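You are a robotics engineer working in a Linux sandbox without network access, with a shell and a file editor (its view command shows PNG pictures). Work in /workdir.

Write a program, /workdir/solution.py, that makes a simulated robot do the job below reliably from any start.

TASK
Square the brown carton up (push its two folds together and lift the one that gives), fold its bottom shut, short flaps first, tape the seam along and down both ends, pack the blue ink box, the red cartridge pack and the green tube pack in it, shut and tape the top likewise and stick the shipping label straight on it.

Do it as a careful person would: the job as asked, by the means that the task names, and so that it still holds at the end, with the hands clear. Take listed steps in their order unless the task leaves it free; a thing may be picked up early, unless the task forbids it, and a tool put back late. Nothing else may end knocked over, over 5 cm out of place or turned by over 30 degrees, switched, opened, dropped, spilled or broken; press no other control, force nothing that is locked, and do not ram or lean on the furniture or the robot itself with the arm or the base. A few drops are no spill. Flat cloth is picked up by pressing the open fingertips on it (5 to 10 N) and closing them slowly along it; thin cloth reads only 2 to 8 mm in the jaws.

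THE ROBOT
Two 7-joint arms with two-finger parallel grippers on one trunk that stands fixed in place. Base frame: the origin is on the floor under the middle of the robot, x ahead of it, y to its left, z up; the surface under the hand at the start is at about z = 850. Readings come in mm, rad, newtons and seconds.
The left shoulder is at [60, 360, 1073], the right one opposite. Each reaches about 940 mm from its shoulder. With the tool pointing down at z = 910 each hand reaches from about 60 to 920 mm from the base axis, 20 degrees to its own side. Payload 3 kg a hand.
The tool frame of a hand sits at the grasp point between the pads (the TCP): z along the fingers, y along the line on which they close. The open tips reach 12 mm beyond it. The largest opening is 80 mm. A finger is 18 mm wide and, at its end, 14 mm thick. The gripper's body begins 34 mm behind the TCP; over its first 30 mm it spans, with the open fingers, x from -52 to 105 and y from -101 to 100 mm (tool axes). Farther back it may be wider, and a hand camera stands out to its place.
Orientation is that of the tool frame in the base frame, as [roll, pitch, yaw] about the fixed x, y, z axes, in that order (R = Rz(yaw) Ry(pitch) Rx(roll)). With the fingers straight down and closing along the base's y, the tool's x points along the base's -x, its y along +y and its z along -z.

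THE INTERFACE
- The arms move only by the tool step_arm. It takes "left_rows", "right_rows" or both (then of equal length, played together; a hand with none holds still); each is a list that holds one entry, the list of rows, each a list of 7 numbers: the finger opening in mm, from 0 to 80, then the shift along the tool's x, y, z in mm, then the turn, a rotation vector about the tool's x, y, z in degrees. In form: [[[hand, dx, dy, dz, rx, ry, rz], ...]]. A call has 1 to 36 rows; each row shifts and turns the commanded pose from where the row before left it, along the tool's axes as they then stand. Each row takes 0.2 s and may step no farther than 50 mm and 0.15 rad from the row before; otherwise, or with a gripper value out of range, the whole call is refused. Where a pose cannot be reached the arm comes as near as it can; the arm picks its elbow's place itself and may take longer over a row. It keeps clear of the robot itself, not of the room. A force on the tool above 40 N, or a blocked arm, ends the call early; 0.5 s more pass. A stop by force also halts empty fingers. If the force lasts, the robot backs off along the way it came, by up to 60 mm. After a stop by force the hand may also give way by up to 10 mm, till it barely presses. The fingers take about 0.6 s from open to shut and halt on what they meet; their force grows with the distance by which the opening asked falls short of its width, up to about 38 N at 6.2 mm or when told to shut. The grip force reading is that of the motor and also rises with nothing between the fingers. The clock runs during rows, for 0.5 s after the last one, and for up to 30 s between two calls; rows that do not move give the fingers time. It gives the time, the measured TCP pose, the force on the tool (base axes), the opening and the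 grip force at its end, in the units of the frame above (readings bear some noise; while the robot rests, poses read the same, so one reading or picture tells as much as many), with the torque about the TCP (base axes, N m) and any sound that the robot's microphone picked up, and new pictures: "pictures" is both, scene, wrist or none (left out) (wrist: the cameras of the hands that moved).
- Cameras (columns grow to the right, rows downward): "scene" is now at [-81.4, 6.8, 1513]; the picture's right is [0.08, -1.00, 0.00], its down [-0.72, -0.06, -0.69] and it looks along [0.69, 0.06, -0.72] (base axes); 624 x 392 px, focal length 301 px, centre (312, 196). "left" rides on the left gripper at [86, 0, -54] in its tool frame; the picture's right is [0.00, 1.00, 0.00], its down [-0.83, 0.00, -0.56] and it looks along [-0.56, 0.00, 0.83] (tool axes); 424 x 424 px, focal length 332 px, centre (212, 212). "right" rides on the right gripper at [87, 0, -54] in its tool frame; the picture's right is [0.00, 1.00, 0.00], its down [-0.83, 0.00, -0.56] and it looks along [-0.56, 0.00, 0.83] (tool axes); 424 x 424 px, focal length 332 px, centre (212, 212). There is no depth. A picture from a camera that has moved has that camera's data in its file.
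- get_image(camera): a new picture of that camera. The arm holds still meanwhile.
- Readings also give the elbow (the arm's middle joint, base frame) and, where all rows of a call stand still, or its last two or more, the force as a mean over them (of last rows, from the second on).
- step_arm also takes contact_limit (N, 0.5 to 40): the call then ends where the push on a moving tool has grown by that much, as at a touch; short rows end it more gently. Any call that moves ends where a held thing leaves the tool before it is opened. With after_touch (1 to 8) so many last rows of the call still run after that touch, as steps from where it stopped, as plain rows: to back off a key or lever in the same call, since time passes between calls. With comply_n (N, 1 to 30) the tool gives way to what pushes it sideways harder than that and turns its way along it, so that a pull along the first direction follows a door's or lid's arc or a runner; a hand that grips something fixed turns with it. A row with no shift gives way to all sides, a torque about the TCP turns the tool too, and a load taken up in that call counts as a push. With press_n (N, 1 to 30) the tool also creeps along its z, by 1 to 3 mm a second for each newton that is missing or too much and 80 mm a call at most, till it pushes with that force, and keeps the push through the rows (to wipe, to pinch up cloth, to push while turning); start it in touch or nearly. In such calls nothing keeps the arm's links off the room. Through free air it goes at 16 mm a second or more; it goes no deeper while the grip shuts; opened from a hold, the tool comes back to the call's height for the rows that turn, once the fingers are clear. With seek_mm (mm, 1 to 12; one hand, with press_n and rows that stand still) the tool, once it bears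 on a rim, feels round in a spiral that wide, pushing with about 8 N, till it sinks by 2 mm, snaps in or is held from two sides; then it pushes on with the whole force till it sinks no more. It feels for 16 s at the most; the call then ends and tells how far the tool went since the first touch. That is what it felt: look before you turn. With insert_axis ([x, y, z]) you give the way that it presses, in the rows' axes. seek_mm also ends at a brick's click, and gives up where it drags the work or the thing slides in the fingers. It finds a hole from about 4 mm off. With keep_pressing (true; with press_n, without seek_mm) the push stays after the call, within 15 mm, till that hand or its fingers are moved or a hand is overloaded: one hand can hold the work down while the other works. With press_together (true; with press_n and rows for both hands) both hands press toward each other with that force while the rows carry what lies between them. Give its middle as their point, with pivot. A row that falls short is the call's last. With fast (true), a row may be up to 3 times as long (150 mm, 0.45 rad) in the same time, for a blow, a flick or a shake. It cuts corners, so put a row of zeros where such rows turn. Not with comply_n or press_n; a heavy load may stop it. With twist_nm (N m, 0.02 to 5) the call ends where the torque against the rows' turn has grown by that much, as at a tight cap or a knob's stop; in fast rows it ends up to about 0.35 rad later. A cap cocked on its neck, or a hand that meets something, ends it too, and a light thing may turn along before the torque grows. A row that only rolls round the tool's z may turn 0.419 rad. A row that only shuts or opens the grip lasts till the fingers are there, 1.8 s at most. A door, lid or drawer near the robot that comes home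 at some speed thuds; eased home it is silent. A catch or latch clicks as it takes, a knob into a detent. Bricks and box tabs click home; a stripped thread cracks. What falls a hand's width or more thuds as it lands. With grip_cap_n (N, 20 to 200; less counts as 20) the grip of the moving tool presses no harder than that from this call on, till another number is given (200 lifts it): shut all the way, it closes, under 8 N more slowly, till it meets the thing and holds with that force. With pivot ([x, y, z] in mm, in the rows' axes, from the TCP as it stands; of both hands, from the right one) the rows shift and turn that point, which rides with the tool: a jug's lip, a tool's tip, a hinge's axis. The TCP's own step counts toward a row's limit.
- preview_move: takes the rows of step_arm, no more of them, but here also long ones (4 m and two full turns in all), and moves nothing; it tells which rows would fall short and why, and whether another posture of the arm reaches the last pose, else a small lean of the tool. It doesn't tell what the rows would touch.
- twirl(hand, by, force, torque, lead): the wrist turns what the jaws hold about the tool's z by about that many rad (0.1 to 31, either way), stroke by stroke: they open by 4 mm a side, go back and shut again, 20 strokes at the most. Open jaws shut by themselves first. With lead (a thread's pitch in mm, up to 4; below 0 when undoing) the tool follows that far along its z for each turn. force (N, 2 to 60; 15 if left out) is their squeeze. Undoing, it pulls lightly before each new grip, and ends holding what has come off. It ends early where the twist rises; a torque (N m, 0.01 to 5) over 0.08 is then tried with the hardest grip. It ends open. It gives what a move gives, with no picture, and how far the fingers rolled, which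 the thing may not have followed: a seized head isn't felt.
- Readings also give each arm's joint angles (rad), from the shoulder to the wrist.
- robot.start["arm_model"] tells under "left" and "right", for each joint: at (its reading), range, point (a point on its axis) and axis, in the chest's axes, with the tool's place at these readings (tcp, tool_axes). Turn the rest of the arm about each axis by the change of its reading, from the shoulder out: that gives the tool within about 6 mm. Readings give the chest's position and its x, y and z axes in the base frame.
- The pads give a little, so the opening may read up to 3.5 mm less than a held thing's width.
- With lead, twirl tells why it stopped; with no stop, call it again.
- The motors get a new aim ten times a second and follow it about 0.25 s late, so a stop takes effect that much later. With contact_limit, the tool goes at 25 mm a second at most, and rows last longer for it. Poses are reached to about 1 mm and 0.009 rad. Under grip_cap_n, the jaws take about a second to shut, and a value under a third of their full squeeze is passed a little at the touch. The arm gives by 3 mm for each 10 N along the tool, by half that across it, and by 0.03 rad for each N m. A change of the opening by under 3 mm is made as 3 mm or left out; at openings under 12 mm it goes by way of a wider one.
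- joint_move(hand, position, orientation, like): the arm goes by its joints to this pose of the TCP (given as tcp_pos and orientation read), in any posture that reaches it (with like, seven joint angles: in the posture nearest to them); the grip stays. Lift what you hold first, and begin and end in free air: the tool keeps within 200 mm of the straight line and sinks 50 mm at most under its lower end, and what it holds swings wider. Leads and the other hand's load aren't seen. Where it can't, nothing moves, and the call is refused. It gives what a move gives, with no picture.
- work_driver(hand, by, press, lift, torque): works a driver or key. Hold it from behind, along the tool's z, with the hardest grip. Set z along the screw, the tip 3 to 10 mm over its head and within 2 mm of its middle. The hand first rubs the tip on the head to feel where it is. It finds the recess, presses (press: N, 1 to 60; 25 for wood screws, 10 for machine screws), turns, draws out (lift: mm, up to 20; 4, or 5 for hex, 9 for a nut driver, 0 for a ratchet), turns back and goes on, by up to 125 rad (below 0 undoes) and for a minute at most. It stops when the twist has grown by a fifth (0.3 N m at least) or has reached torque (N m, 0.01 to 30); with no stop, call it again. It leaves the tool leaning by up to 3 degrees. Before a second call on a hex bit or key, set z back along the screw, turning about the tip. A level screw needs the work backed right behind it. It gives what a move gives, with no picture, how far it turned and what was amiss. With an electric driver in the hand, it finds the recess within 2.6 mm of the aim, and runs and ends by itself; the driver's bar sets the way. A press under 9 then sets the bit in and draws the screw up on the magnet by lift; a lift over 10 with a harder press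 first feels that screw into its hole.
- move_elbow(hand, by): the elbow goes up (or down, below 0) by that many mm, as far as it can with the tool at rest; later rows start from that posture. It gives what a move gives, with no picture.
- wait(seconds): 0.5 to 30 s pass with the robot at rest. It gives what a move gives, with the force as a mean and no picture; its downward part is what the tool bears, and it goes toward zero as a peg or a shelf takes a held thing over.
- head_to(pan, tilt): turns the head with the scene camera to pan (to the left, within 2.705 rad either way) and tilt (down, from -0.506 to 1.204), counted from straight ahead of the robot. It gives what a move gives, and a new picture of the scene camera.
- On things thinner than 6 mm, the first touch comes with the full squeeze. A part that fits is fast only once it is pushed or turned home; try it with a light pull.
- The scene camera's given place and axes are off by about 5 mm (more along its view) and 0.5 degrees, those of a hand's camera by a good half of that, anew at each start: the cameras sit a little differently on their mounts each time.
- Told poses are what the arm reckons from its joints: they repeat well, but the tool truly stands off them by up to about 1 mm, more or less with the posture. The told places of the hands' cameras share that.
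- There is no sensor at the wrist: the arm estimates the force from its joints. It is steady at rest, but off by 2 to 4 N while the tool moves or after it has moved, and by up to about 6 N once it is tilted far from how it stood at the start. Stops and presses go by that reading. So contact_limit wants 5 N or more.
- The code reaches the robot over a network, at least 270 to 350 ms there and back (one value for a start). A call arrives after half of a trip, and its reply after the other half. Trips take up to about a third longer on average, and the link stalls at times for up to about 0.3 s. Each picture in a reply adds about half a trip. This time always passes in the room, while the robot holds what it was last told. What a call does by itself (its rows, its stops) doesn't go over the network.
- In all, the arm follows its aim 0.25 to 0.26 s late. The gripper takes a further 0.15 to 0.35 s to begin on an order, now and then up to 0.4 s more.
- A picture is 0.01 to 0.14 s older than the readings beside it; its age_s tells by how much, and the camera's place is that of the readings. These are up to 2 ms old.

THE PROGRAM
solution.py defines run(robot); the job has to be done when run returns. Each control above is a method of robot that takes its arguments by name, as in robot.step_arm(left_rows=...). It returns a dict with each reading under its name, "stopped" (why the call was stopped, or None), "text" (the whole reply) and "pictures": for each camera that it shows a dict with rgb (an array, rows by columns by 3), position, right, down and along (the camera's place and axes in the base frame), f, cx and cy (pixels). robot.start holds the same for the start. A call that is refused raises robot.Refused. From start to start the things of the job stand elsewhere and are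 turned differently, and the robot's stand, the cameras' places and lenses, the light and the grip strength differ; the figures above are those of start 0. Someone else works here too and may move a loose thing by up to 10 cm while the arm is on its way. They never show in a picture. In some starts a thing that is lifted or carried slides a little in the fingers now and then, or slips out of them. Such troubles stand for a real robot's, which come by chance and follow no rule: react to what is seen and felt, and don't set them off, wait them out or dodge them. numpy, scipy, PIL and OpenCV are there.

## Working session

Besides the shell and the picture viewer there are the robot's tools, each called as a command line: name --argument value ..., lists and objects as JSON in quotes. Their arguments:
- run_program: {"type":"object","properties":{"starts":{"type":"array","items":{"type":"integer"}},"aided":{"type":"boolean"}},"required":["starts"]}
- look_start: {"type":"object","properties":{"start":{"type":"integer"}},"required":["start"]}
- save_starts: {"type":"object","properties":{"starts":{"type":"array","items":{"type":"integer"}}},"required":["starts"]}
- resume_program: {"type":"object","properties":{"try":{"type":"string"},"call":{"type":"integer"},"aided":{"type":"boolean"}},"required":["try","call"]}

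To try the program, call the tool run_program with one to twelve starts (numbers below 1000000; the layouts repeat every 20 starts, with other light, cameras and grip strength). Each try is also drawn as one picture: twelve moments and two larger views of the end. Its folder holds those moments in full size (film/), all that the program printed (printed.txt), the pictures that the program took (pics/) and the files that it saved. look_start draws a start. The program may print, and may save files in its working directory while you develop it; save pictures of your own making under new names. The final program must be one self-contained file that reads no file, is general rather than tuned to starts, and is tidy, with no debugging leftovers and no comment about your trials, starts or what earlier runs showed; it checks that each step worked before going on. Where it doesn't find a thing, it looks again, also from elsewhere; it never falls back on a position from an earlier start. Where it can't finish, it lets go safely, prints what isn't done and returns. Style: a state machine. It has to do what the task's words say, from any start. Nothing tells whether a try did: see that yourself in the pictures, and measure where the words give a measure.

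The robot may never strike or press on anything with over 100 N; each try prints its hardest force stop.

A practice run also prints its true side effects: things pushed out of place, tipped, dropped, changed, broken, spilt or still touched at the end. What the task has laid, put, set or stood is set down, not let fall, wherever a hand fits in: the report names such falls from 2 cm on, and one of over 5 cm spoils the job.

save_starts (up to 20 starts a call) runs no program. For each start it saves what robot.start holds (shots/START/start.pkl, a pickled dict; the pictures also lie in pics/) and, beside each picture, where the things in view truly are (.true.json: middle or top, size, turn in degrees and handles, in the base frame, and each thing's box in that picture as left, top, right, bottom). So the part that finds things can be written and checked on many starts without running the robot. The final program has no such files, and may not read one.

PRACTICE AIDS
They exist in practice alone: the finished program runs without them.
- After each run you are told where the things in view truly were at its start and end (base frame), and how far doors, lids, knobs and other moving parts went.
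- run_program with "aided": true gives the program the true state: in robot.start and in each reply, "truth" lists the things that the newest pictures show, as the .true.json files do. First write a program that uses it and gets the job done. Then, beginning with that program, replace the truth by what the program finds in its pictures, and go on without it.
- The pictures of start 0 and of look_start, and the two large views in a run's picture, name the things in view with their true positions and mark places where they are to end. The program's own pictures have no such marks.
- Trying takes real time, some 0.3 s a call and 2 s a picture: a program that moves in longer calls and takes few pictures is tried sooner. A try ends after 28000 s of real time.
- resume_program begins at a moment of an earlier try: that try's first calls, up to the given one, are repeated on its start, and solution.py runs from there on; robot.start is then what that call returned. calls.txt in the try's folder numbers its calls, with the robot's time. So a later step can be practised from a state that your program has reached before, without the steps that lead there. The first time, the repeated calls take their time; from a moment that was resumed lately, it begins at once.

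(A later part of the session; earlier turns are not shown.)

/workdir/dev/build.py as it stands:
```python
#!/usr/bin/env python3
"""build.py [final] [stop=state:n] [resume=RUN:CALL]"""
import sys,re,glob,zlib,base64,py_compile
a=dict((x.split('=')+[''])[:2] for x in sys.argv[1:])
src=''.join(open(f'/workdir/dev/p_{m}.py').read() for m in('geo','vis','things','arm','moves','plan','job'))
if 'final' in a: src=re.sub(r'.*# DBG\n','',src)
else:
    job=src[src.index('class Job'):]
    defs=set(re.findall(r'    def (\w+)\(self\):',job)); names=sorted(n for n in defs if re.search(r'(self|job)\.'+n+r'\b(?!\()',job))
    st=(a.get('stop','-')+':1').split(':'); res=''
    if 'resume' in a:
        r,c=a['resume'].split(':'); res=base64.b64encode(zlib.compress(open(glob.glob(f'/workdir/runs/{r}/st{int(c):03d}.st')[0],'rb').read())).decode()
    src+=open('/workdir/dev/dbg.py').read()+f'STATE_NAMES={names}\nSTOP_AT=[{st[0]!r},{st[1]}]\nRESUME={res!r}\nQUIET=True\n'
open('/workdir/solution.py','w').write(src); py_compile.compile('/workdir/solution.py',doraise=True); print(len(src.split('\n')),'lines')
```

```bash
cd /workdir; cat dev/p_arm.py dev/p_things.py
```

```text
# --------------------------------------------------------------------------- arms

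DOWN = lean(0, 0)
FRONT_EDGE, BACK_EDGE = at(-9, 0, -12), at(9, 0, -12)    # from an edge of the fingertips to the TCP
PARKED = {hand: at(420, 430 * SIDE[hand], 1200) @ DOWN for hand in HANDS}
ARM_LENGTH = 706.0
OVERHEAD = 1100.0    # a hand at this height passes over the carton
REST_JOINTS = [0.0, 0.0, 0.0, 2.0, 0.0, 1.3, 0.0]
HAND_BODY = np.vstack([cloud((-20, 20), (-102, 102), (-110, -34)), cloud((-52, -28), (-17, 17), (-80, -45)),
                       cloud((72, 105), (-15, 15), (-82, -50)), cloud((-44, 44), (-44, 44), (-250, -110))])


def hand_points(pose, opening=80.0):
    """Points all over a hand, for judging the room it needs."""
    fingers = [cloud((-9, 9), (side * opening / 2, side * (opening / 2 + thickness)), depth)
               for side in (1, -1) for thickness, depth in ((14, (-8, 12)), (24, (-34, -24)))]
    return placed(pose, np.vstack([HAND_BODY] + fingers))


def to_wrist(hand, pose):
    """From the shoulder to the wrist."""
    return placed(pose, (0, 0, -207)) - (60, 360 * SIDE[hand], 1073)


def strain(hand, pose):
    """By how much a pose puts the wrist uncomfortably near to or far from the shoulder."""
    reach = np.linalg.norm(to_wrist(hand, pose))
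    return max(0.0, 305 - reach, reach - 740)


def stretch(hand, pose):
    """How long the arm has to be for a pose; its last joint sits 88 mm to the side of the wrist."""
    arm = to_wrist(hand, pose) @ pose[:3, :3]
    return np.hypot(np.hypot(*arm[:2]) - 88, arm[2])


def hard_to_reach(hand, pose):
    return max(0.0, stretch(hand, pose) - ARM_LENGTH) ** 2 + 0.3 * strain(hand, pose) ** 2


def drawn_in(hand, pose, most=ARM_LENGTH):
    """The pose, shifted level toward the shoulder as far as the arm needs."""
    while stretch(hand, pose) > most:
        pose = at(*-0.003 * to_wrist(hand, pose)[:2]) @ pose
    return pose


def leaned(hand, pose, pivot=0.0):
    """The pose, tilted toward the shoulder as far as the arm needs, about a point that far below it."""
    hinge = at(*pose[:3, 3]) @ at(z=-pivot) @ rz(bearing(to_wrist(hand, pose)))
    poses = [hinge @ ry(-tilt) @ inv(hinge) @ pose for tilt in range(35)]
    return next((pose for pose in poses if stretch(hand, pose) <= ARM_LENGTH), poses[-1])


def twist(hand, pose):
    """How far the wrist of a hand that points down is turned from the middle of its range."""
    return wrap(bearing(-pose[:3, 0]) - bearing(to_wrist(hand, pose)) + 45 * SIDE[hand])


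def halfway(hand, start, end):
    """A pose between two others, by way of which the wrist does not run into its stop."""
    middle = blend(start, end, 0.5)
    astray = abs(wrap(twist(hand, middle) - (twist(hand, start) + twist(hand, end)) / 2)) > 90
    if astray and max(start[2, 2], end[2, 2]) < -0.7:
        return at(*middle[:3, 3]) @ lean(bearing(middle[:3, 0]), 0)
    return middle


def cramp(hand, pose):
    """A folded arm cannot point its hand straight away from the shoulder: by how much it comes too near to that."""
    arm = to_wrist(hand, pose)
    return max(0.0, 30 - np.degrees(np.arccos(arm @ pose[:3, 2] / np.linalg.norm(arm))))


class Arms:
    """Moves the hands through lists of poses, and keeps the latest readings."""

    def __init__(self, robot):
        self.robot = robot
        self.reading = robot.start
        self.aim = {hand: self.pose(hand) for hand in HANDS}
        self.opening = {hand: 80.0 for hand in HANDS}
        self.heard = ""

    def pose(self, hand):
        pose = at(*self.reading[hand + "_tcp_pos"])
        pose[:3, :3] = Rotation.from_euler("xyz", self.reading[hand + "_orientation"]).as_matrix()
        return pose

    def gap(self, hand):
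        return self.reading[hand + "_finger_gap"]

    def call(self, control, **arguments):
        try:
            reply = getattr(self.robot, control)(**arguments)
        except self.robot.Refused as refusal:
            raise Trouble(f"{control} was refused: {refusal}") from refusal
        if "left_tcp_pos" in reply:
            self.reading = reply
        self.heard += " ".join(line for line in reply["text"].splitlines() if line.startswith("heard"))
        return reply

    def rows(self, paths, step, turn):
        poses = {hand: [self.aim[hand]] for hand in paths}
        for index in range(max(map(len, paths.values()))):
            legs = {hand: (poses[hand][-1], path[min(index, len(path) - 1)]) for hand, path in paths.items()}
            count = max(1, int(np.ceil(np.max([np.divide(apart(*leg), (step, turn)) for leg in legs.values()]))))
            for hand, leg in legs.items():
                most = max(ARM_LENGTH, *(stretch(hand, pose) + 1 for pose in leg))
                poses[hand] += [drawn_in(hand, blend(*leg, share), most) for share in steps(0, 1, count)]
        return {hand: [[self.opening[hand], *map(float, (inv(a) @ b)[:3, 3]), *map(float, turn_between(a, b))]
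                       for a, b in zip(way, way[1:])] for hand, way in poses.items()}

    def move(self, paths, step=40.0, opening=None, settle=0, **options):
        """Play a path for each given hand, in step with one another, at so many mm a row."""
        if opening is not None:
            self.opening.update({hand: float(np.clip(opening, 0, 80)) for hand in paths})
        rows = self.rows({hand: path + path[-1:] * settle for hand, path in paths.items()}, step, 8.0)
        for first in range(0, max(map(len, rows.values())), 36):
            reply = self.call("step_arm", **{hand + "_rows": [rows[hand][first:first + 36]] for hand in rows}, **options)
            if reply["stopped"] or "short by" in reply["text"]:
                self.aim.update({hand: self.pose(hand) for hand in paths})
                raise Trouble(reply["stopped"]) if reply["stopped"] else OutOfReach("a pose is out of reach")
        self.aim.update({hand: path[-1] for hand, path in paths.items()})

    def travel(self, goals, opening=None):
        """Go up, across and down to the start of each path, then along it; allow for what a hand is off by."""
        ways = {}
        for hand, path in goals.items():
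            start, end = self.aim[hand], path[0]
            height = max(end[2, 3], OVERHEAD if apart(start, end)[1] > 45 else min(start[2, 3], OVERHEAD))
            start, end = raised(start, height), raised(end, height)
            ways[hand] = [drawn_in(hand, pose) for pose in (start, halfway(hand, start, end), end)] + path
        self.move(ways, opening=opening, settle=2)
        for hand in goals:
            self.aim[hand] = at(*0.7 * (self.pose(hand) - self.aim[hand])[:3, 3].clip(-3, 3)) @ self.aim[hand]

    def feel(self, hand, pose, slack):
        """Go gently toward a pose; a touch within so many mm of it counts as being there."""
        try:
            self.move({hand: [pose]}, 5, settle=1, contact_limit=10)
        except Trouble:
            if not close(self.aim[hand], pose, slack, 5):
                raise

    def grip(self, hand, opening, **options):
        self.move({hand: [self.aim[hand]]}, opening=opening, settle=1, **options)

    def rise(self, hands, height, step=40.0):
        """Go straight up to at least that height."""
        paths = {hand: [drawn_in(hand, raised(self.aim[hand], height))]
                 for hand in hands if self.aim[hand][2, 3] < height - 1}
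        if paths:
            self.move(paths, step)

    def swing(self, hand, pose, joints=REST_JOINTS, tries=4):
        """Go by the joints to a pose in free air, in the posture nearest to the given one.

        Where the robot finds no way, the hand is led a part of it first.
        """
        try:
            reply = self.call("joint_move", hand=hand, position=pose[:3, 3].tolist(), like=list(map(float, joints)),
                              orientation=Rotation.from_matrix(pose[:3, :3]).as_euler("xyz").tolist())
        except Trouble:
            if tries == 1:
                raise
            way = steps(self.reading[hand + "_joint angles"], self.posture(hand, pose, joints)[0], 3 * tries)[:3]
            with contextlib.suppress(OutOfReach):
                self.move({hand: [raised(self.linkage(hand, posture)[0], OVERHEAD) for posture in way]}, 25)
            self.swing(hand, pose, joints, tries - 1)
            return
        self.aim[hand] = self.pose(hand)
        if reply["stopped"]:
            raise Trouble(reply["stopped"])

    def linkage(self, hand, joints):
        """For given joint angles, the hand's pose, a point on each joint's axis and each axis."""
        model = self.robot.start["arm_model"][hand]
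        link, points, axes = at(*self.reading["chest position"]), [], []
        for point, axis, angle in zip(model["point"], model["axis"], np.subtract(joints, model["at"])):
            points.append(placed(link, point))
            axes.append(link[:3, :3] @ axis)
            hinge = at(*point)
            hinge[:3, :3] = cv2.Rodrigues(np.multiply(axis, angle))[0]
            link = link @ hinge @ at(*np.negative(point))
        tool = at(*model["tcp"])
        tool[:3, :3] = np.transpose(model["tool_axes"])
        return link @ tool, points, axes

    def posture(self, hand, pose, joints):
        """Joint angles near the given ones that reach the pose, and their least distance from a stop."""
        low, high = np.transpose(self.robot.start["arm_model"][hand]["range"])
        for _ in range(40):
            now, points, axes = self.linkage(hand, joints)
            miss = np.append((pose - now)[:3, 3] / 300, now[:3, :3] @ np.radians(turn_between(now, pose)))
            room = np.minimum(joints - low, high - joints)
            if np.linalg.norm(miss) < 0.003:
                return joints, room.min()
            jacobian = np.vstack([np.cross(axes, now[:3, 3] - points).T / 300, np.transpose(axes)])
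            ease = np.clip(room / 0.4, 0.05, 1.0)
            change = ease * (jacobian.T @ np.linalg.solve((jacobian * ease) @ jacobian.T + 0.001 * np.eye(6), miss))
            joints = np.clip(joints + change * min(1.0, 0.3 / np.abs(change).max()), low, high)
        return joints, -1.0

    def park(self, hands=HANDS):
        for hand in hands:
            with contextlib.suppress(OutOfReach):
                self.rise([hand], 1150)
        for hand in hands:
            if not close(self.aim[hand], PARKED[hand], 5, 2):
                self.swing(hand, PARKED[hand])


class Cameras:
    """Takes pictures, and learns each camera's colour cast and offset from them."""

    def __init__(self, arms):
        self.arms = arms
        self.casts = {camera: [] for camera in (*HANDS, "scene")}
        self.offsets = {camera: [] for camera in self.casts}
        self.latest = {}

    def look(self, camera):
        picture = self.arms.call("get_image", camera=camera)["pictures"][camera]
        casts, offsets = self.casts[camera], self.offsets[camera]
        plain = View(picture)
        cast = plain.cast()
        offset = plain.offset() if camera in HANDS and self.arms.gap(camera) > 79.5 else None
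        casts += [] if cast is None else [cast]
        offsets += [] if offset is None else [offset]
        self.latest[camera] = View(picture, np.median(casts or [(0, 0)], axis=0), np.median(offsets or [(0, 0, 0)], axis=0))
        return self.latest[camera]


# --------------------------------------------------------------------------- the things of the job

# shape: what the cameras see.  solids: the room it takes, each as x, y, half length, half width,
# corner radius and height.  yaws: the turns from which a search starts.  angle: how far it is folded.
Thing = collections.namedtuple("Thing", "shape solids yaws angle", defaults=[0.0])

CARTON, GUN, LABEL, LEAFLET = "carton", "tape gun", "shipping label", "leaflet"
BLUE, RED, GREEN = "blue ink box", "red cartridge pack", "green tube pack"
PACKS = {BLUE: (128, 44, 44), RED: (95, 55, 34), GREEN: (105, 52, 26)}

END, FLANK = 111.6, 76.6        # from the carton's middle to the creases of its short and long flaps
HALF_BOARD = 1.6
FLAP = 76.0
RIM_BOTTOM, RIM_TOP = 182.0, 107.6      # height of the upper creases, bottom up and top up
ROLLER, GUN_GRIP = np.array([235.0, -33.0, 29.0]), np.array([57.0, 0.0, 29.0])    # in the gun's frame
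GUN_MIDDLE = at(90)
GUN_POINTS = np.vstack([cloud((-60, 247), (-11, 11), (30, 30)), drum(126, 25, 55, (30,)), cloud((180, 247), (-46, 0), (30, 30))])


def pack_thing(name):
    length, width, height = PACKS[name]
    box = block((-length / 2, length / 2), (-width / 2, width / 2), (0, height))
    return Thing([(name.split()[0], [box])], [(0, 0, length / 2, width / 2, 0, height)], (0, 45, 90, 135))


@functools.cache
def carton_thing(rim, long_flaps=0.0, short_flaps=0.0):
    """The squared carton, x along its seam; the upper flaps lean inward by the given angles."""
    parts = [block((1 - END, END - 1), (1 - FLANK, FLANK - 1), (3,))] if rim == RIM_TOP else []
    for turn in (0, 90, 180, 270):
        out, half, top, angle = (FLANK, END, rim, long_flaps) if turn % 180 else (END, FLANK, rim - 4, short_flaps)
        crease = rz(turn) @ at(out - 1, 0, top)
        parts.append(placed(crease, block((0,), (1 - half, half - 1), (3 - top, 0))))
        parts.append(placed(crease @ ry(-angle), block((0,), (2 - half, half - 2), (0, FLAP - 1))))
    room = (0, 0, END, FLANK - FLAP * sin(min(long_flaps, 0)), HALF_BOARD, rim + FLAP)
    return Thing([("card", parts)], [room], (0, 45, 90, 135), long_flaps)


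def lying_carton(angle):
    """The carton on its side with its walls at that angle to each other, the lower fold to the left."""
    skew, top = 75 * cos(angle), 4.5 + 150 * sin(angle)
    corners = (skew + 110, 3), (skew + 110, 8), (110 - skew, top), (-110 - skew, top), (skew - 110, 3)
    parts = [np.array([(x, y * size, z) for x in (-half, half) for y, z in corners]) for half, size in ((129, 0.984), (50, 1.005))]
    return Thing([("card", parts)], [(0, 0, 129, 111 + skew, 0, top + 2)], (-45, 0, 45, 90), angle)


LYING_CARTONS = [lying_carton(angle) for angle in (2, 9, 16, 23, 30, 37)]
SPREAD_CARTON = carton_thing(RIM_TOP, -34)

# The gun from any side, about the middle of its roll.
GUN_ROLL = at(126, 25, 29)
TUMBLED_GUN = [("tape", [drum(0, 0, 54, (-24, 24)), placed(at(41, 35) @ rz(-48), block((0, 115), (-2, 0), (-24, 24)))]),
               ("gun", [block((-186, -62), (-36, -14), (-16, 16))]),
               ("gun", [drum(0, 0, 38, (27,))]), ("gun", [drum(0, 0, 38, (-25,))]),
               ("dark", [block((-66, 66), (-39, 12), (-27,)), drum(109, -58, 12, (-29, 27))])]

THINGS = {
    CARTON: LYING_CARTONS[0],
    # x from the handle toward the roller
    GUN: Thing([("gun", [block((-60, 67), (-11, 11), (13, 45)), drum(125, 25, 38, (58,))])],
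               [(4, 0, 64, 11, 0, 45), (126, 25, 0, 0, 55, 58), (212, -22, 36, 24, 0, 58)], range(0, 360, 45)),
    # on its feeder, x from the free end inward
    LABEL: Thing([("white", [block((-57, 57), (-38, 38), (75,))]), ("dark", [block((-28, 85), (-54, 54), (0, 72))])],
                 [(26, 0, 59, 60, 0, 75), (0, 0, 57, 38, 0, 75)], range(0, 360, 45)),
    # x from its foot backward
    LEAFLET: Thing([("white", [placed(ry(27), block((0,), (-210, 210), (0, 297)))])],
                   [(97 + back, 0, 97, 210, 0, top) for back, top in ((0, 70), (30, 130), (60, 265))], (-40, 0, 40)),
    **{name: pack_thing(name) for name in PACKS},
}
```

```bash
cd /workdir; dev/build.py final; grep -n -E 'DBG|log\(|snap\(|SPY' solution.py | head; cat dev/p_geo.py dev/p_vis.py
```

```text
1652 lines
142:TABLE_HUE = np.array([-0.18, -0.24])    # log(red / green), log(blue / green)
159:        logs = np.log(rgb + 6)
"""Erect, tape, pack, seal and label a carton with two arms.

Lengths are in mm and angles in degrees.  Poses are 4 x 4 matrices in the base frame.
"""
import collections
import contextlib
import functools
import itertools

import cv2
import numpy as np
from scipy.spatial.transform import Rotation

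LEFT, RIGHT = HANDS = ("left", "right")
SIDE = {LEFT: 1, RIGHT: -1}
TABLE = 850.0


class Trouble(Exception):
    """A step did not go as it should."""


class OutOfReach(Trouble):
    """An arm has ended short of a pose."""


# --------------------------------------------------------------------------- geometry

inv = np.linalg.inv


def at(x=0.0, y=0.0, z=0.0):
    pose = np.eye(4)
    pose[:3, 3] = x, y, z
    return pose


def about(axis, angle):
    i, j = (axis + 1) % 3, (axis + 2) % 3
    pose = np.eye(4)
    pose[i, i] = pose[j, j] = cos(angle)
    pose[j, i], pose[i, j] = sin(angle), -sin(angle)
    return pose


def rx(angle):
    return about(0, angle)


def ry(angle):
    return about(1, angle)


def rz(angle):
    return about(2, angle)


def sin(angle):
    return np.sin(np.radians(angle))


def cos(angle):
    return np.cos(np.radians(angle))


def wrap(angle, period=360.0):
    return (angle + period / 2) % period - period / 2


def bearing(vector):
    return float(np.degrees(np.arctan2(vector[1], vector[0])))


def on_table(x, y, yaw):
    return at(x, y, TABLE) @ rz(yaw)


def raised(pose, height):
    return at(z=max(0.0, height - pose[2, 3])) @ pose


def spot(pose):
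    """The x, y and yaw of a pose."""
    return np.array([pose[0, 3], pose[1, 3], bearing(pose[:, 0])])


def placed(pose, points):
    return np.asarray(points, float) @ pose[:3, :3].T + pose[:3, 3]


def turn_between(a, b):
    """The rotation vector, in a's axes and in degrees, that turns a into b."""
    return np.degrees(Rotation.from_matrix(a[:3, :3].T @ b[:3, :3]).as_rotvec())


def apart(a, b):
    """The distance and the angle between two poses."""
    return np.linalg.norm(a[:3, 3] - b[:3, 3]), np.linalg.norm(turn_between(a, b))


def close(a, b, distance, angle):
    d, t = apart(a, b)
    return d <= distance and t <= angle


def blend(a, b, share):
    pose = at(*(a[:3, 3] + share * (b[:3, 3] - a[:3, 3])))
    pose[:3, :3] = a[:3, :3] @ Rotation.from_rotvec(np.radians(share * turn_between(a, b))).as_matrix()
    return pose


def steps(start, end, count):
    """Evenly spaced values after start, up to and with end."""
    return list(np.linspace(start, end, count + 1)[1:])


def lean(heading, tilt):
    """Fingers tilted from straight down toward a heading, the camera behind them."""
    return rz(heading) @ ry(180 - tilt)


def block(xs, ys, zs):
    return np.array(list(itertools.product(xs, ys, zs)), float)


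def cloud(*spans):
    """Points 25 mm apart at most throughout a box."""
    return block(*(np.linspace(low, high, 2 + int(abs(high - low) // 25)) for low, high in spans))


def drum(x, y, radius, zs):
    return np.array([(x + radius * cos(a), y + radius * sin(a), z) for a in range(0, 360, 15) for z in zs])


def inside(polygon, point):
    """How far a point lies within the polygon, seen from above."""
    return cv2.pointPolygonTest(polygon, (float(point[0]), float(point[1])), True)


# --------------------------------------------------------------------------- vision

TABLE_HUE = np.array([-0.18, -0.24])    # log(red / green), log(blue / green)
FINGERTIPS = np.array([0.0, 29.2, 100.6])    # in a hand camera's axes
PAD_SPAN = 76.0


class View:
    """A picture, sorted into colours, in which the outlines of known shapes are fitted.

    A shape is a list of layers, each a colour and the convex parts that show in it.
    """

    def __init__(self, picture, cast=(0.0, 0.0), offset=(0.0, 0.0, 0.0)):
        self.axes = np.array([picture["right"], picture["down"], picture["along"]], float)
        self.eye = np.array(picture["position"], float) + offset @ self.axes
        self.focal = picture["f"]
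        self.middle = np.array([picture["cx"], picture["cy"]]) - 0.5
        self.rgb = rgb = cv2.GaussianBlur(np.asarray(picture["rgb"], np.float32), (0, 0), 0.7)
        logs = np.log(rgb + 6)
        self.hue = logs[..., [0, 2]] - logs[..., [1]] - np.float32(cast)
        self.light = rgb.max(axis=2)
        r, b = self.hue[..., 0], self.hue[..., 1]
        lit = self.light > 16
        self.masks = {
            "table": lit & (r < -0.05) & (r > -0.42) & (b < -0.03) & (b > -0.5),
            "card": lit & (r > 0.02) & (r < 0.72) & (b < -0.24) & (r - b > 0.42),
            "gun": lit & (r > 0.5) & (b < -0.06) & (r + b > 0.3),
            "red": lit & (r > 0.45) & (b > -0.06),
            "green": lit & (r < -0.4) & (b < -0.35),
            "blue": lit & (r < -0.2) & (b > 0.12) & (b - r > 0.5),
        }
        coloured = np.any(list(self.masks.values()), axis=0)
        self.masks["tape"] = self.masks["card"] & (r - b > 0.95)
        ground = self.masks["table"].astype(np.float32)
        overall = ((ground * self.light).sum() + 120) / (ground.sum() + 1)
        level = (cv2.blur(ground * self.light, (101, 101)) + 0.1 * overall) / (cv2.blur(ground, (101, 101)) + 0.1)
        self.masks["white"] = ~coloured & (self.light > level)
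        for printed in ("red", "green", "blue", "white"):
            solid = cv2.morphologyEx(self.masks[printed].astype(np.uint8), cv2.MORPH_CLOSE, np.ones((7, 7)))
            self.masks[printed] = cv2.morphologyEx(solid, cv2.MORPH_OPEN, np.ones((3, 3))) > 0
        self.masks["dark"] = ~self.masks["white"] & (~coloured | (self.light < 0.55 * level))
        self.weights, self.blurs = {}, {}

    def cast(self):
        """How far this camera's colours are off, judged by the table top."""
        ground = self.hue[self.masks["table"] & (self.light > 60)]
        return np.median(ground, axis=0) - TABLE_HUE if len(ground) > 15000 else None

    def offset(self):
        """How far a hand camera sits off its told place, judged by the open fingertips."""
        zoom, top, width = 3, 275, 130
        tips = []
        for half in (self.light[top:, :width], self.light[top:, :-width - 1:-1]):
            shade = np.sqrt(cv2.resize(half, None, fx=zoom, fy=zoom, interpolation=cv2.INTER_CUBIC).clip(0, 130))
            down, inward = np.gradient(cv2.GaussianBlur(shade, (0, 0), zoom))
            front = np.roll(cv2.blur(-down, (20 * zoom, 1)), 20 * zoom, axis=1).clip(0)
            pad = np.roll(cv2.blur(inward, (1, 10 * zoom)), -26 * zoom, axis=0).clip(0)
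            tips.append(np.array(np.unravel_index(np.argmax(front * pad), shade.shape)) / zoom)
        (row_a, in_a), (row_b, in_b) = tips
        seen = np.array([(in_a - in_b) / 2, top + (row_a + row_b) / 2 - self.middle[1], self.focal])
        offset = FINGERTIPS - seen * PAD_SPAN / (self.light.shape[1] - in_a - in_b)
        return offset if abs(row_a - row_b) < 8 and np.abs(offset).max() < 12 else None

    def bar(self, width):
        """Two points along a red bar of that width which the camera's own hand holds."""
        rows = np.arange(0, 261, 4)
        reddening = np.gradient(cv2.GaussianBlur(self.hue[..., 0].clip(-0.1, 0.35), (0, 0), 4), axis=1)
        sharpness = np.linalg.norm(np.gradient(cv2.GaussianBlur(np.sqrt(self.rgb), (0, 0), 0.7), axis=1), axis=2)
        edges, spans = reddening * np.sqrt(sharpness), 0
        halves = np.array(list(itertools.product(range(40, 210), range(15, 110))))
        for side in (-1, 1):
            columns = np.round(self.middle[0] + side * np.linspace(*halves.T, len(rows))).astype(int)
            spans = spans + halves[np.argmin(side * edges[rows[:, None], columns].sum(axis=0))]
        return [self.eye + (0, row - self.middle[1], self.focal) @ self.axes * width / span
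                for row, span in zip(rows[[0, -1]], spans)]

    def paper_in_pads(self):
        """Whether a bright edge shows between the shut pads of the camera's own hand."""
        strip = self.light[285:345, 185:240] + 5
        return np.median(strip[:, 9:-9] / np.maximum(strip[:, :-18], strip[:, 18:]), axis=0).max() > 1.2

    def pixels(self, points):
        seen = (np.asarray(points, float) - self.eye) @ self.axes.T
        return self.middle + self.focal * seen[..., :2] / np.maximum(seen[..., 2:], 5.0)

    def point(self, pixel, z):
        ray = np.append((np.asarray(pixel) - self.middle) / self.focal, 1.0) @ self.axes
        return self.eye + ray * (z - self.eye[2]) / min(ray[2], -1e-3)

    def outline(self, parts, pose):
        canvas = np.zeros(self.light.shape, np.uint8)
        for part in parts:
            corners = np.round(self.pixels(placed(pose, part)) * 16).astype(np.int32)
            cv2.fillConvexPoly(canvas, cv2.convexHull(corners), 1, shift=4)
        return canvas

    def weight(self, colour):
        """1 where the colour shows, -1 on the background, about 0 on what may stand in front."""
        if colour not in self.weights:
            other = np.where(self.masks["table"] | self.masks["card"] | (colour in ("white", "dark")), -1.0, -0.1)
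            if colour in ("red", "green", "blue", "dark"):
                other[self.masks["white"]] = 0.3    # print and glare
            if colour == "tape":
                other[self.masks["card"]] = 0.2
            self.weights[colour] = np.where(self.masks[colour], 1.0, other).astype(np.float32)
        return self.weights[colour]

    def areas(self, shape, pose):
        """Each layer's colour, and where it shows past the nearer layers."""
        hidden = 0
        for colour, parts in sorted(shape, key=lambda layer: np.linalg.norm(placed(pose, layer[1][0].mean(axis=0)) - self.eye)):
            area = self.outline(parts, pose)
            yield colour, cv2.subtract(area, hidden)
            hidden = hidden | area

    def score(self, shape, pose):
        return sum(cv2.mean(self.weight(colour), area)[0] * cv2.countNonZero(area) for colour, area in self.areas(shape, pose))

    def share(self, colour, parts, pose):
        """The share of the parts' outline that has the colour."""
        area = self.outline(parts, pose) > 0
        return float(self.masks[colour][area].mean()) if area.sum() > 5 else 0.0

    def nearby(self, colour, points):
        """How much of the colour shows round each of the points."""
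        if colour not in self.blurs:
            self.blurs[colour] = np.pad(cv2.blur(self.masks[colour].astype(np.float32), (9, 9)), 1)
        columns, rows = np.moveaxis(self.pixels(points) + 1.5, -1, 0).astype(int)
        return self.blurs[colour][rows.clip(0, self.light.shape[0] + 1), columns.clip(0, self.light.shape[1] + 1)]

    def match(self, shape, pose):
        """From -1 to 1: how well the shape shows at the pose."""
        return self.score(shape, pose) / max(50, sum(cv2.countNonZero(area) for _, area in self.areas(shape, pose)))

    def table(self):
        """The corners of the table top, as far as it shows."""
        ground = cv2.morphologyEx(self.masks["table"].astype(np.uint8), cv2.MORPH_OPEN, np.ones((7, 7)))
        patches, _ = cv2.findContours(ground, cv2.RETR_EXTERNAL, cv2.CHAIN_APPROX_SIMPLE)
        if not patches:
            raise Trouble("the table is not in sight")
        largest = max(map(cv2.contourArea, patches))
        corners = cv2.convexHull(np.vstack([p for p in patches if cv2.contourArea(p) > 0.01 * largest]))
        return np.array([self.point(corner, TABLE)[:2] for corner in corners[:, 0]], np.float32)

    def find(self, shape, yaws):
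        """The best pose of the shape anywhere on the table, or None."""
        colour, parts = shape[0]
        middle = np.mean([part.mean(axis=0) for part in parts], axis=0)
        blobs = cv2.morphologyEx(self.masks[colour].astype(np.uint8), cv2.MORPH_OPEN, np.ones((2, 2)))
        _, _, stats, centres = cv2.connectedComponentsWithStats(blobs)
        table = self.table()
        found = []
        for area, centre in zip(stats[1:, cv2.CC_STAT_AREA], centres[1:]):
            x, y, _ = self.point(centre, TABLE + middle[2])
            seeds = [on_table(x, y, yaw) @ at(-middle[0], -middle[1]) for yaw in yaws]
            expected = cv2.countNonZero(self.outline(parts, seeds[0]))
            if 0.15 * expected < area < 2.5 * expected and inside(table, (x, y)) > -40:
                found += [fit([self], shape, seed, 16, 2) for seed in seeds]
        found = [pose for pose in found if inside(table, pose[:, 3]) > -40]
        if not found:
            return None
        pose = fit([self], shape, max(found, key=lambda p: self.match(shape, p)), 2)
        return pose if self.match(shape, pose) > 0.3 else None


def fit(views, shape, pose, first=16.0, last=0.25, free=(0, 1, 5)):
    """Nudge the pose till the shape fits the views best.

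    free names the ways it may go: 0 to 2 shift it along its own axes, 3 to 5 turn it about them.
    """
    size = max(np.linalg.norm(part, axis=1).max() for _, parts in shape for part in parts)
    moves = sorted(itertools.product((-1, 0, 1), repeat=len(free)), key=np.count_nonzero)[1:73]
    best, step = sum(view.score(shape, pose) for view in views), first
    while step >= last:
        for move in moves:
            nudge = np.zeros(6)
            nudge[list(free)] = step * np.array(move)
            a, b, c = nudge[3:] * 75 / size
            trial = pose @ at(*nudge[:3]) @ rx(a) @ ry(b) @ rz(c)
            worth = sum(view.score(shape, trial) for view in views)
            if worth > best:
                best, pose = worth, trial
                moves.insert(0, moves.pop(moves.index(move)))
                break
        else:
            step /= 2
    return pose


def find_tumbled(views, shape, floors):
    """The pose of a shape that lies in any attitude at one of the given levels, or None.

    The search goes by the shape's first two layers; the first lies round its origin.
    """
    def hits(colour, points):
        return sum(view.nearby(colour, points) for view in views)

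    @functools.cache
    def likely_origins(height):
        origins = block(range(250, 1050, 12), range(-650, 400, 12), (height,))
        return origins[np.argsort(-sum(hits(colour, origins) for colour, _ in shape[:2]))[:60]]

    corners = np.vstack([part for _, parts in shape for part in parts])
    seeds = []
    for floor, yaw, pitch, roll in itertools.product(floors, range(0, 360, 15), range(-20, 61, 20), range(0, 360, 45)):
        turn = rz(yaw) @ ry(pitch) @ rx(roll)
        origins = likely_origins(round(floor - placed(turn, corners)[:, 2].min(), -1))
        worth = sum(hits(colour, origins[:, None] + placed(turn, 0.8 * parts[0] + 0.2 * parts[0].mean(axis=0))).mean(axis=1)
                    for colour, parts in shape[:2])
        seeds.append((worth.max(), at(*origins[worth.argmax()]) @ turn))
    seeds.sort(key=lambda seed: -seed[0])
    seeds = sorted((seed for _, seed in seeds[:200]), key=lambda seed: -sum(view.score(shape, seed) for view in views))
    pose = max((fit(views, shape, seed, 8, 1, range(6)) for seed in seeds[:4]),
               key=lambda found: sum(view.score(shape, found) for view in views))
    return pose if sum(view.match(shape, pose) > 0.15 for view in views) > 1 else None
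```

run_program --starts '[60,61,62,63,64,65]'

```text
start 60: the program ran to its end; ended at 1109 s after 423 calls; force stops 0; side effects: blue ink box was let fall 3 cm into its place; picture: runs/081_start60/film.png
truly, at the start (base frame, mm): brown carton middle [608.0, 75.0, 852.0], turned -49.0 degrees; blue ink box middle [320.0, 234.0, 872.0], turned 150.0 degrees; brown carton inside top [573.0, 44.0, 928.0], turned -49.0 degrees; red cartridge pack middle [424.0, 131.0, 867.0], turned 59.0 degrees; green tube pack middle [477.0, 273.0, 863.0], turned -42.0 degrees; shipping label middle [925.0, -390.0, 925.0], turned -16.0 degrees; brown carton back bottom flap middle [639.0, -98.0, 861.0], turned to 0.0 degrees (shut 90.0, open 0.0); brown carton left top flap middle [651.0, 159.0, 858.0], turned to 0.0 degrees (shut 90.0, open 0.0); brown carton left wall middle [585.0, 102.0, 858.0], turned to 2.0 degrees (shut 90.0, open 0.0); brown carton front top flap middle [677.0, 136.0, 852.0], turned to 0.0 degrees (shut 90.0, open 0.0); brown carton front bottom flap middle [540.0, 15.0, 852.0], turned to 0.0 degrees (shut 90.0, open 0.0); brown carton back wall middle [708.0, -37.0, 861.0], turned to 178.0 degrees (shut 90.0, open 0.0); brown carton left bottom flap middle [520.0, 44.0, 858.0], turned to 0.0 degrees (shut 90.0, open 0.0); red tape gun middle [837.0, -170.0, 879.0], turned 54.0 degrees; brown carton back top flap middle [776.0, 23.0, 861.0], turned to 0.0 degrees (shut 90.0, open 0.0); carton leaflet middle [922.0, 191.0, 983.0], turned -40.0 degrees
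truly, at the end (base frame, mm): brown carton middle [578.0, 87.0, 905.0], turned -8.0 degrees; shipping label middle [560.0, -17.0, 960.0], turned -97.0 degrees
truly, parts that move: brown carton back bottom flap turns from 90 (shut) to 0 (open) degrees: 0 at the start, 0 to 90.3 on the way, 90 at the end; brown carton left top flap turns from 90 (shut) to 0 (open) degrees: 0 at the start, -0.5 to 103.3 on the way, 89.8 at the end; brown carton left wall turns from 90 (shut) to 0 (open) degrees: 2 at the start, 2 to 127.1 on the way, 89.4 at the end; brown carton front top flap turns from 90 (shut) to 0 (open) degrees: 0 at the start, -70.7 to 90.3 on the way, 90.1 at the end; brown carton front bottom flap turns from 90 (shut) to 0 (open) degrees: 0 at the start, 0 to 90.1 on the way, 90 at the end; brown carton back wall turns from 90 (shut) to 0 (open) degrees: 178 at the start, 52.9 to 178 on the way, 90.6 at the end; brown carton left bottom flap turns from 90 (shut) to 0 (open) degrees: 0 at the start, 0 to 90 on the way, 89.7 at the end; brown carton back top flap turns from 90 (shut) to 0 (open) degrees: 0 at the start, -71.2 to 90.3 on the way, 89.9 at the end
Could not yet shut and tape its bottom: a pose is out of reach.
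Could not yet shut and tape its bottom: a pose is out of reach.
Could not yet shut and tape its bottom: a pose is out of reach.
Could not yet shut and tape its bottom: a pose is out of reach.
Could not yet shut and tape its bottom: a pose is out of reach.
The job is done.

start 61: the program ran to its end; ended at 965 s after 374 calls; force stops 0; side effects: none; picture: runs/081_start61/film.png
truly, at the start (base frame, mm): brown carton middle [550.0, 25.0, 852.0], turned -90.0 degrees; blue ink box middle [444.0, 206.0, 872.0], turned -87.0 degrees; brown carton inside top [503.0, 25.0, 928.0], turned -90.0 degrees; red cartridge pack middle [683.0, 176.0, 867.0], turned 10.0 degrees; green tube pack middle [662.0, 341.0, 863.0], turned 179.0 degrees; shipping label middle [575.0, -490.0, 925.0], turned -90.0 degrees; brown carton back wall middle [550.0, -125.0, 861.0], turned to 178.0 degrees (shut 90.0, open 0.0); brown carton back top flap middle [641.0, -125.0, 861.0], turned to 0.0 degrees (shut 90.0, open 0.0); brown carton back bottom flap middle [459.0, -125.0, 861.0], turned to 0.0 degrees (shut 90.0, open 0.0); red tape gun middle [569.0, -351.0, 879.0], turned 10.0 degrees; brown carton front top flap middle [641.0, 25.0, 852.0], turned to 0.0 degrees (shut 90.0, open 0.0); brown carton left wall middle [550.0, 60.0, 858.0], turned to 2.0 degrees (shut 90.0, open 0.0); brown carton front bottom flap middle [459.0, 25.0, 852.0], turned to 0.0 degrees (shut 90.0, open 0.0); brown carton left top flap middle [637.0, 60.0, 858.0], turned to 0.0 degrees (shut 90.0, open 0.0); brown carton left bottom flap middle [463.0, 60.0, 858.0], turned to 0.0 degrees (shut 90.0, open 0.0); carton leaflet middle [919.0, -20.0, 983.0], turned -90.0 degrees
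truly, at the end (base frame, mm): brown carton middle [580.0, 86.0, 905.0], turned -7.0 degrees; shipping label middle [563.0, -15.0, 960.0], turned -98.0 degrees; label feeder middle [601.0, -490.0, 887.0], turned -90.0 degrees; red tape gun middle [570.0, -351.0, 879.0], turned 11.0 degrees
truly, parts that move: brown carton back wall turns from 90 (shut) to 0 (open) degrees: 178 at the start, 53.3 to 178 on the way, 89.5 at the end; brown carton back top flap turns from 90 (shut) to 0 (open) degrees: 0 at the start, -71.7 to 90.3 on the way, 89.9 at the end; brown carton back bottom flap turns from 90 (shut) to 0 (open) degrees: 0 at the start, 0 to 90.3 on the way, 90 at the end; brown carton front top flap turns from 90 (shut) to 0 (open) degrees: 0 at the start, -70.7 to 90.3 on the way, 90.1 at the end; brown carton left wall turns from 90 (shut) to 0 (open) degrees: 2 at the start, 2 to 126.7 on the way, 90.5 at the end; brown carton front bottom flap turns from 90 (shut) to 0 (open) degrees: 0 at the start, 0 to 90.3 on the way, 90 at the end; brown carton left top flap turns from 90 (shut) to 0 (open) degrees: 0 at the start, -2.6 to 101.3 on the way, 89.8 at the end; brown carton left bottom flap turns from 90 (shut) to 0 (open) degrees: 0 at the start, 0 to 90 on the way, 89.7 at the end
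Could not yet pack the red cartridge pack: stopped in row 7 (left hand): the held thing left the tool; the commanded pose is now the measured one.
The job is done.

start 62: the program ran to its end; ended at 893 s after 351 calls; force stops 0; side effects: none; picture: runs/081_start62/film.png
truly, at the start (base frame, mm): brown carton middle [566.0, 8.0, 852.0], turned -81.0 degrees; blue ink box middle [498.0, 349.0, 872.0], turned -20.0 degrees; brown carton inside top [520.0, 0.0, 928.0], turned -81.0 degrees; red cartridge pack middle [495.0, 196.0, 867.0], turned 104.0 degrees; green tube pack middle [622.0, 354.0, 863.0], turned 90.0 degrees; shipping label middle [604.0, -513.0, 925.0], turned -90.0 degrees; brown carton back wall middle [591.0, -140.0, 861.0], turned to 178.0 degrees (shut 90.0, open 0.0); brown carton back top flap middle [681.0, -125.0, 861.0], turned to 0.0 degrees (shut 90.0, open 0.0); brown carton back bottom flap middle [501.0, -155.0, 861.0], turned to 0.0 degrees (shut 90.0, open 0.0); red tape gun middle [660.0, -338.0, 879.0], turned 10.0 degrees; brown carton front top flap middle [656.0, 23.0, 852.0], turned to 0.0 degrees (shut 90.0, open 0.0); brown carton left wall middle [561.0, 42.0, 858.0], turned to 2.0 degrees (shut 90.0, open 0.0); brown carton left top flap middle [647.0, 57.0, 858.0], turned to 0.0 degrees (shut 90.0, open 0.0); brown carton front bottom flap middle [476.0, -7.0, 852.0], turned to 0.0 degrees (shut 90.0, open 0.0); carton leaflet middle [860.0, 35.0, 983.0], turned -70.0 degrees; brown carton left bottom flap middle [474.0, 28.0, 858.0], turned to 0.0 degrees (shut 90.0, open 0.0)
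truly, at the end (base frame, mm): brown carton middle [528.0, 126.0, 905.0], turned -7.0 degrees; shipping label middle [512.0, 25.0, 960.0], turned -97.0 degrees; label feeder middle [629.0, -513.0, 887.0], turned -90.0 degrees; red tape gun middle [657.0, -317.0, 879.0], turned 11.0 degrees; brown carton front top flap middle [523.0, 88.0, 958.0], turned to 90.1 degrees (shut 90.0, open 0.0); brown carton left top flap middle [446.0, 59.0, 954.0], turned to 89.8 degrees (shut 90.0, open 0.0)
truly, parts that move: brown carton back wall turns from 90 (shut) to 0 (open) degrees: 178 at the start, 53.1 to 178 on the way, 90.9 at the end; brown carton back top flap turns from 90 (shut) to 0 (open) degrees: 0 at the start, -71.3 to 90.3 on the way, 90 at the end; brown carton back bottom flap turns from 90 (shut) to 0 (open) degrees: 0 at the start, 0 to 90.2 on the way, 90 at the end; brown carton front top flap turns from 90 (shut) to 0 (open) degrees: 0 at the start, -71 to 90.3 on the way, 90.1 at the end; brown carton left wall turns from 90 (shut) to 0 (open) degrees: 2 at the start, 2 to 126.9 on the way, 89.1 at the end; brown carton left top flap turns from 90 (shut) to 0 (open) degrees: 0 at the start, -4 to 101.3 on the way, 89.8 at the end; brown carton front bottom flap turns from 90 (shut) to 0 (open) degrees: 0 at the start, 0 to 90 on the way, 90 at the end; brown carton left bottom flap turns from 90 (shut) to 0 (open) degrees: 0 at the start, 0 to 89.9 on the way, 89.7 at the end
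The job is done.

start 63: the program ran to its end; ended at 1119 s after 444 calls; force stops 0; side effects: none; picture: runs/081_start63/film.png
truly, at the start (base frame, mm): brown carton middle [550.0, 25.0, 852.0], turned -90.0 degrees; blue ink box middle [702.0, 375.0, 872.0], turned -84.0 degrees; brown carton inside top [503.0, 25.0, 928.0], turned -90.0 degrees; red cartridge pack middle [567.0, 374.0, 867.0], turned -171.0 degrees; green tube pack middle [716.0, 210.0, 863.0], turned -144.0 degrees; shipping label middle [575.0, -490.0, 925.0], turned -90.0 degrees; brown carton back top flap middle [641.0, -125.0, 861.0], turned to 0.0 degrees (shut 90.0, open 0.0); brown carton back wall middle [550.0, -125.0, 861.0], turned to 178.0 degrees (shut 90.0, open 0.0); red tape gun middle [569.0, -351.0, 879.0], turned 10.0 degrees; brown carton front top flap middle [641.0, 25.0, 852.0], turned to 0.0 degrees (shut 90.0, open 0.0); brown carton back bottom flap middle [459.0, -125.0, 861.0], turned to 0.0 degrees (shut 90.0, open 0.0); brown carton left top flap middle [637.0, 60.0, 858.0], turned to 0.0 degrees (shut 90.0, open 0.0); carton leaflet middle [919.0, -20.0, 983.0], turned -90.0 degrees; brown carton left wall middle [550.0, 60.0, 858.0], turned to 2.0 degrees (shut 90.0, open 0.0); brown carton front bottom flap middle [459.0, 25.0, 852.0], turned to 0.0 degrees (shut 90.0, open 0.0); brown carton left bottom flap middle [463.0, 60.0, 858.0], turned to 0.0 degrees (shut 90.0, open 0.0)
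truly, at the end (base frame, mm): brown carton middle [579.0, 87.0, 905.0], turned -7.0 degrees; shipping label middle [562.0, -16.0, 960.0], turned -98.0 degrees; label feeder middle [601.0, -490.0, 887.0], turned -90.0 degrees; red tape gun middle [568.0, -351.0, 879.0], turned 11.0 degrees
truly, parts that move: brown carton back top flap turns from 90 (shut) to 0 (open) degrees: 0 at the start, -70.3 to 90.3 on the way, 89.7 at the end; brown carton back wall turns from 90 (shut) to 0 (open) degrees: 178 at the start, 53.1 to 178 on the way, 90.7 at the end; brown carton front top flap turns from 90 (shut) to 0 (open) degrees: 0 at the start, -70.1 to 90.3 on the way, 90 at the end; brown carton back bottom flap turns from 90 (shut) to 0 (open) degrees: 0 at the start, 0 to 90.2 on the way, 90 at the end; brown carton left top flap turns from 90 (shut) to 0 (open) degrees: 0 at the start, -3.6 to 101.9 on the way, 89.7 at the end; brown carton left wall turns from 90 (shut) to 0 (open) degrees: 2 at the start, 2 to 126.9 on the way, 89.3 at the end; brown carton front bottom flap turns from 90 (shut) to 0 (open) degrees: 0 at the start, 0 to 90.1 on the way, 90 at the end; brown carton left bottom flap turns from 90 (shut) to 0 (open) degrees: 0 at the start, 0 to 89.9 on the way, 89.7 at the end
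Could not yet shut and tape its top: the tape does not take hold.
Could not yet shut and tape its top: the seam is not taped.
The job is done.

start 64: the program ran to its end; ended at 948 s after 367 calls; force stops 0; side effects: none; picture: runs/081_start64/film.png
truly, at the start (base frame, mm): blue ink box middle [341.0, 117.0, 872.0], turned -22.0 degrees; brown carton inside top [533.0, -9.0, 928.0], turned -38.0 degrees; red cartridge pack middle [451.0, 256.0, 867.0], turned -59.0 degrees; green tube pack middle [631.0, 236.0, 863.0], turned 105.0 degrees; shipping label middle [956.0, -352.0, 925.0], turned -58.0 degrees; brown carton back bottom flap middle [623.0, -137.0, 861.0], turned to 0.0 degrees (shut 90.0, open 0.0); brown carton back wall middle [680.0, -65.0, 861.0], turned to 178.0 degrees (shut 90.0, open 0.0); brown carton left top flap middle [589.0, 118.0, 858.0], turned to 0.0 degrees (shut 90.0, open 0.0); brown carton front bottom flap middle [505.0, -44.0, 852.0], turned to 0.0 degrees (shut 90.0, open 0.0); brown carton back top flap middle [736.0, 7.0, 861.0], turned to 0.0 degrees (shut 90.0, open 0.0); red tape gun middle [877.0, -136.0, 879.0], turned 68.0 degrees; brown carton left bottom flap middle [480.0, -19.0, 858.0], turned to 0.0 degrees (shut 90.0, open 0.0); brown carton front top flap middle [619.0, 100.0, 852.0], turned to 0.0 degrees (shut 90.0, open 0.0); brown carton left wall middle [534.0, 50.0, 858.0], turned to 2.0 degrees (shut 90.0, open 0.0); label feeder middle [978.0, -338.0, 887.0], turned -58.0 degrees
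truly, at the end (base frame, mm): brown carton middle [578.0, 66.0, 905.0], turned -10.0 degrees; shipping label middle [551.0, -30.0, 960.0], turned -102.0 degrees
truly, parts that move: brown carton back bottom flap turns from 90 (shut) to 0 (open) degrees: 0 at the start, 0 to 90.2 on the way, 90 at the end; brown carton back wall turns from 90 (shut) to 0 (open) degrees: 178 at the start, 53.3 to 178 on the way, 89.3 at the end; brown carton left top flap turns from 90 (shut) to 0 (open) degrees: 0 at the start, -2.8 to 102.1 on the way, 89.7 at the end; brown carton front bottom flap turns from 90 (shut) to 0 (open) degrees: 0 at the start, 0 to 90.2 on the way, 90 at the end; brown carton back top flap turns from 90 (shut) to 0 (open) degrees: 0 at the start, -71.1 to 90.3 on the way, 89.9 at the end; brown carton left bottom flap turns from 90 (shut) to 0 (open) degrees: 0 at the start, 0 to 89.9 on the way, 89.7 at the end; brown carton front top flap turns from 90 (shut) to 0 (open) degrees: 0 at the start, -70.5 to 90.3 on the way, 90 at the end; brown carton left wall turns from 90 (shut) to 0 (open) degrees: 2 at the start, 2 to 126.7 on the way, 90.7 at the end
The job is done.

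start 65: the program ran to its end; ended at 878 s after 342 calls; force stops 0; side effects: none; picture: runs/081_start65/film.png
truly, at the start (base frame, mm): brown carton middle [561.0, 35.0, 852.0], turned -77.0 degrees; blue ink box middle [512.0, 299.0, 872.0], turned 72.0 degrees; brown carton inside top [515.0, 24.0, 928.0], turned -77.0 degrees; red cartridge pack middle [706.0, 225.0, 867.0], turned 116.0 degrees; green tube pack middle [599.0, 319.0, 863.0], turned -93.0 degrees; shipping label middle [588.0, -520.0, 925.0], turned -116.0 degrees; brown carton back bottom flap middle [506.0, -132.0, 861.0], turned to 0.0 degrees (shut 90.0, open 0.0); brown carton back wall middle [595.0, -112.0, 861.0], turned to 178.0 degrees (shut 90.0, open 0.0); red tape gun middle [547.0, -330.0, 879.0], turned 17.0 degrees; brown carton back top flap middle [684.0, -91.0, 861.0], turned to 0.0 degrees (shut 90.0, open 0.0); brown carton left bottom flap middle [468.0, 49.0, 858.0], turned to 0.0 degrees (shut 90.0, open 0.0); brown carton left wall middle [553.0, 69.0, 858.0], turned to 2.0 degrees (shut 90.0, open 0.0); brown carton front bottom flap middle [472.0, 14.0, 852.0], turned to 0.0 degrees (shut 90.0, open 0.0); brown carton left top flap middle [639.0, 88.0, 858.0], turned to 0.0 degrees (shut 90.0, open 0.0); brown carton front top flap middle [650.0, 55.0, 852.0], turned to 0.0 degrees (shut 90.0, open 0.0); carton leaflet middle [919.0, -92.0, 983.0], turned -89.0 degrees
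truly, at the end (base frame, mm): brown carton middle [571.0, 82.0, 905.0], turned -7.0 degrees; shipping label middle [558.0, -21.0, 960.0], turned -97.0 degrees; red tape gun middle [550.0, -327.0, 879.0], turned 19.0 degrees; label feeder middle [611.0, -531.0, 887.0], turned -116.0 degrees
truly, parts that move: brown carton back bottom flap turns from 90 (shut) to 0 (open) degrees: 0 at the start, 0 to 90.1 on the way, 90 at the end; brown carton back wall turns from 90 (shut) to 0 (open) degrees: 178 at the start, 53.3 to 178 on the way, 91.4 at the end; brown carton back top flap turns from 90 (shut) to 0 (open) degrees: 0 at the start, -71 to 90.3 on the way, 90.1 at the end; brown carton left bottom flap turns from 90 (shut) to 0 (open) degrees: 0 at the start, 0 to 89.8 on the way, 89.7 at the end; brown carton left wall turns from 90 (shut) to 0 (open) degrees: 2 at the start, 2 to 126.7 on the way, 88.6 at the end; brown carton front bottom flap turns from 90 (shut) to 0 (open) degrees: 0 at the start, 0 to 90.1 on the way, 90 at the end; brown carton left top flap turns from 90 (shut) to 0 (open) degrees: 0 at the start, -3.6 to 100.8 on the way, 89.8 at the end; brown carton front top flap turns from 90 (shut) to 0 (open) degrees: 0 at the start, -70.2 to 90.3 on the way, 90.1 at the end
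Could not yet pack the red cartridge pack: the red cartridge pack is not in the fingers.
The job is done.
```

```bash
cd /workdir; mkdir -p keep; cp solution.py keep/final_081.py; ls runs/081_start60 | head; grep -n -i -E 'short|stopp|refus' runs/081_start60/calls.txt | cut -c1-260 | head -20; sed -n 50,110p runs/081_start60/calls.txt | cut -c1-200
```

```text
calls.txt
film
film.png
pics
printed.txt
solution.py
50 137.8 s get_image
51 145.6 s step_arm
52 146.1 s get_image
53 146.6 s get_image
54 151.9 s step_arm
55 153.2 s wait
56 156.7 s joint_move
57 160.9 s joint_move
58 162.2 s head_to
59 162.8 s get_image
60 170.7 s step_arm
61 171.1 s get_image
62 171.7 s get_image
63 176.9 s step_arm
64 178.3 s wait
65 181.7 s joint_move
66 185.8 s joint_move
67 187.1 s head_to
68 187.7 s get_image
69 195.9 s step_arm
70 196.3 s get_image
71 196.8 s get_image
72 202.7 s step_arm
73 204.0 s wait
74 207.6 s joint_move
75 211.7 s joint_move
76 213.1 s head_to
77 213.7 s get_image
78 222.1 s step_arm
79 222.5 s get_image
80 223.0 s get_image
81 228.5 s step_arm
82 229.9 s wait
83 233.3 s joint_move
84 238.2 s joint_move
85 239.6 s head_to
86 240.1 s get_image
87 248.6 s step_arm
88 249.0 s get_image
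89 249.6 s get_image
90 257.4 s step_arm
91 260.4 s step_arm
92 264.1 s step_arm
93 266.0 s step_arm
94 267.9 s step_arm
95 271.5 s joint_move
96 275.9 s joint_move
97 280.4 s step_arm
98 280.8 s get_image
99 281.5 s get_image
100 284.1 s step_arm
101 284.5 s get_image
102 285.1 s get_image
103 288.8 s step_arm
104 290.5 s step_arm
105 296.8 s step_arm
106 299.3 s step_arm
107 300.7 s step_arm
108 303.5 s step_arm
109 309.9 s step_arm
110 311.8 s step_arm
```

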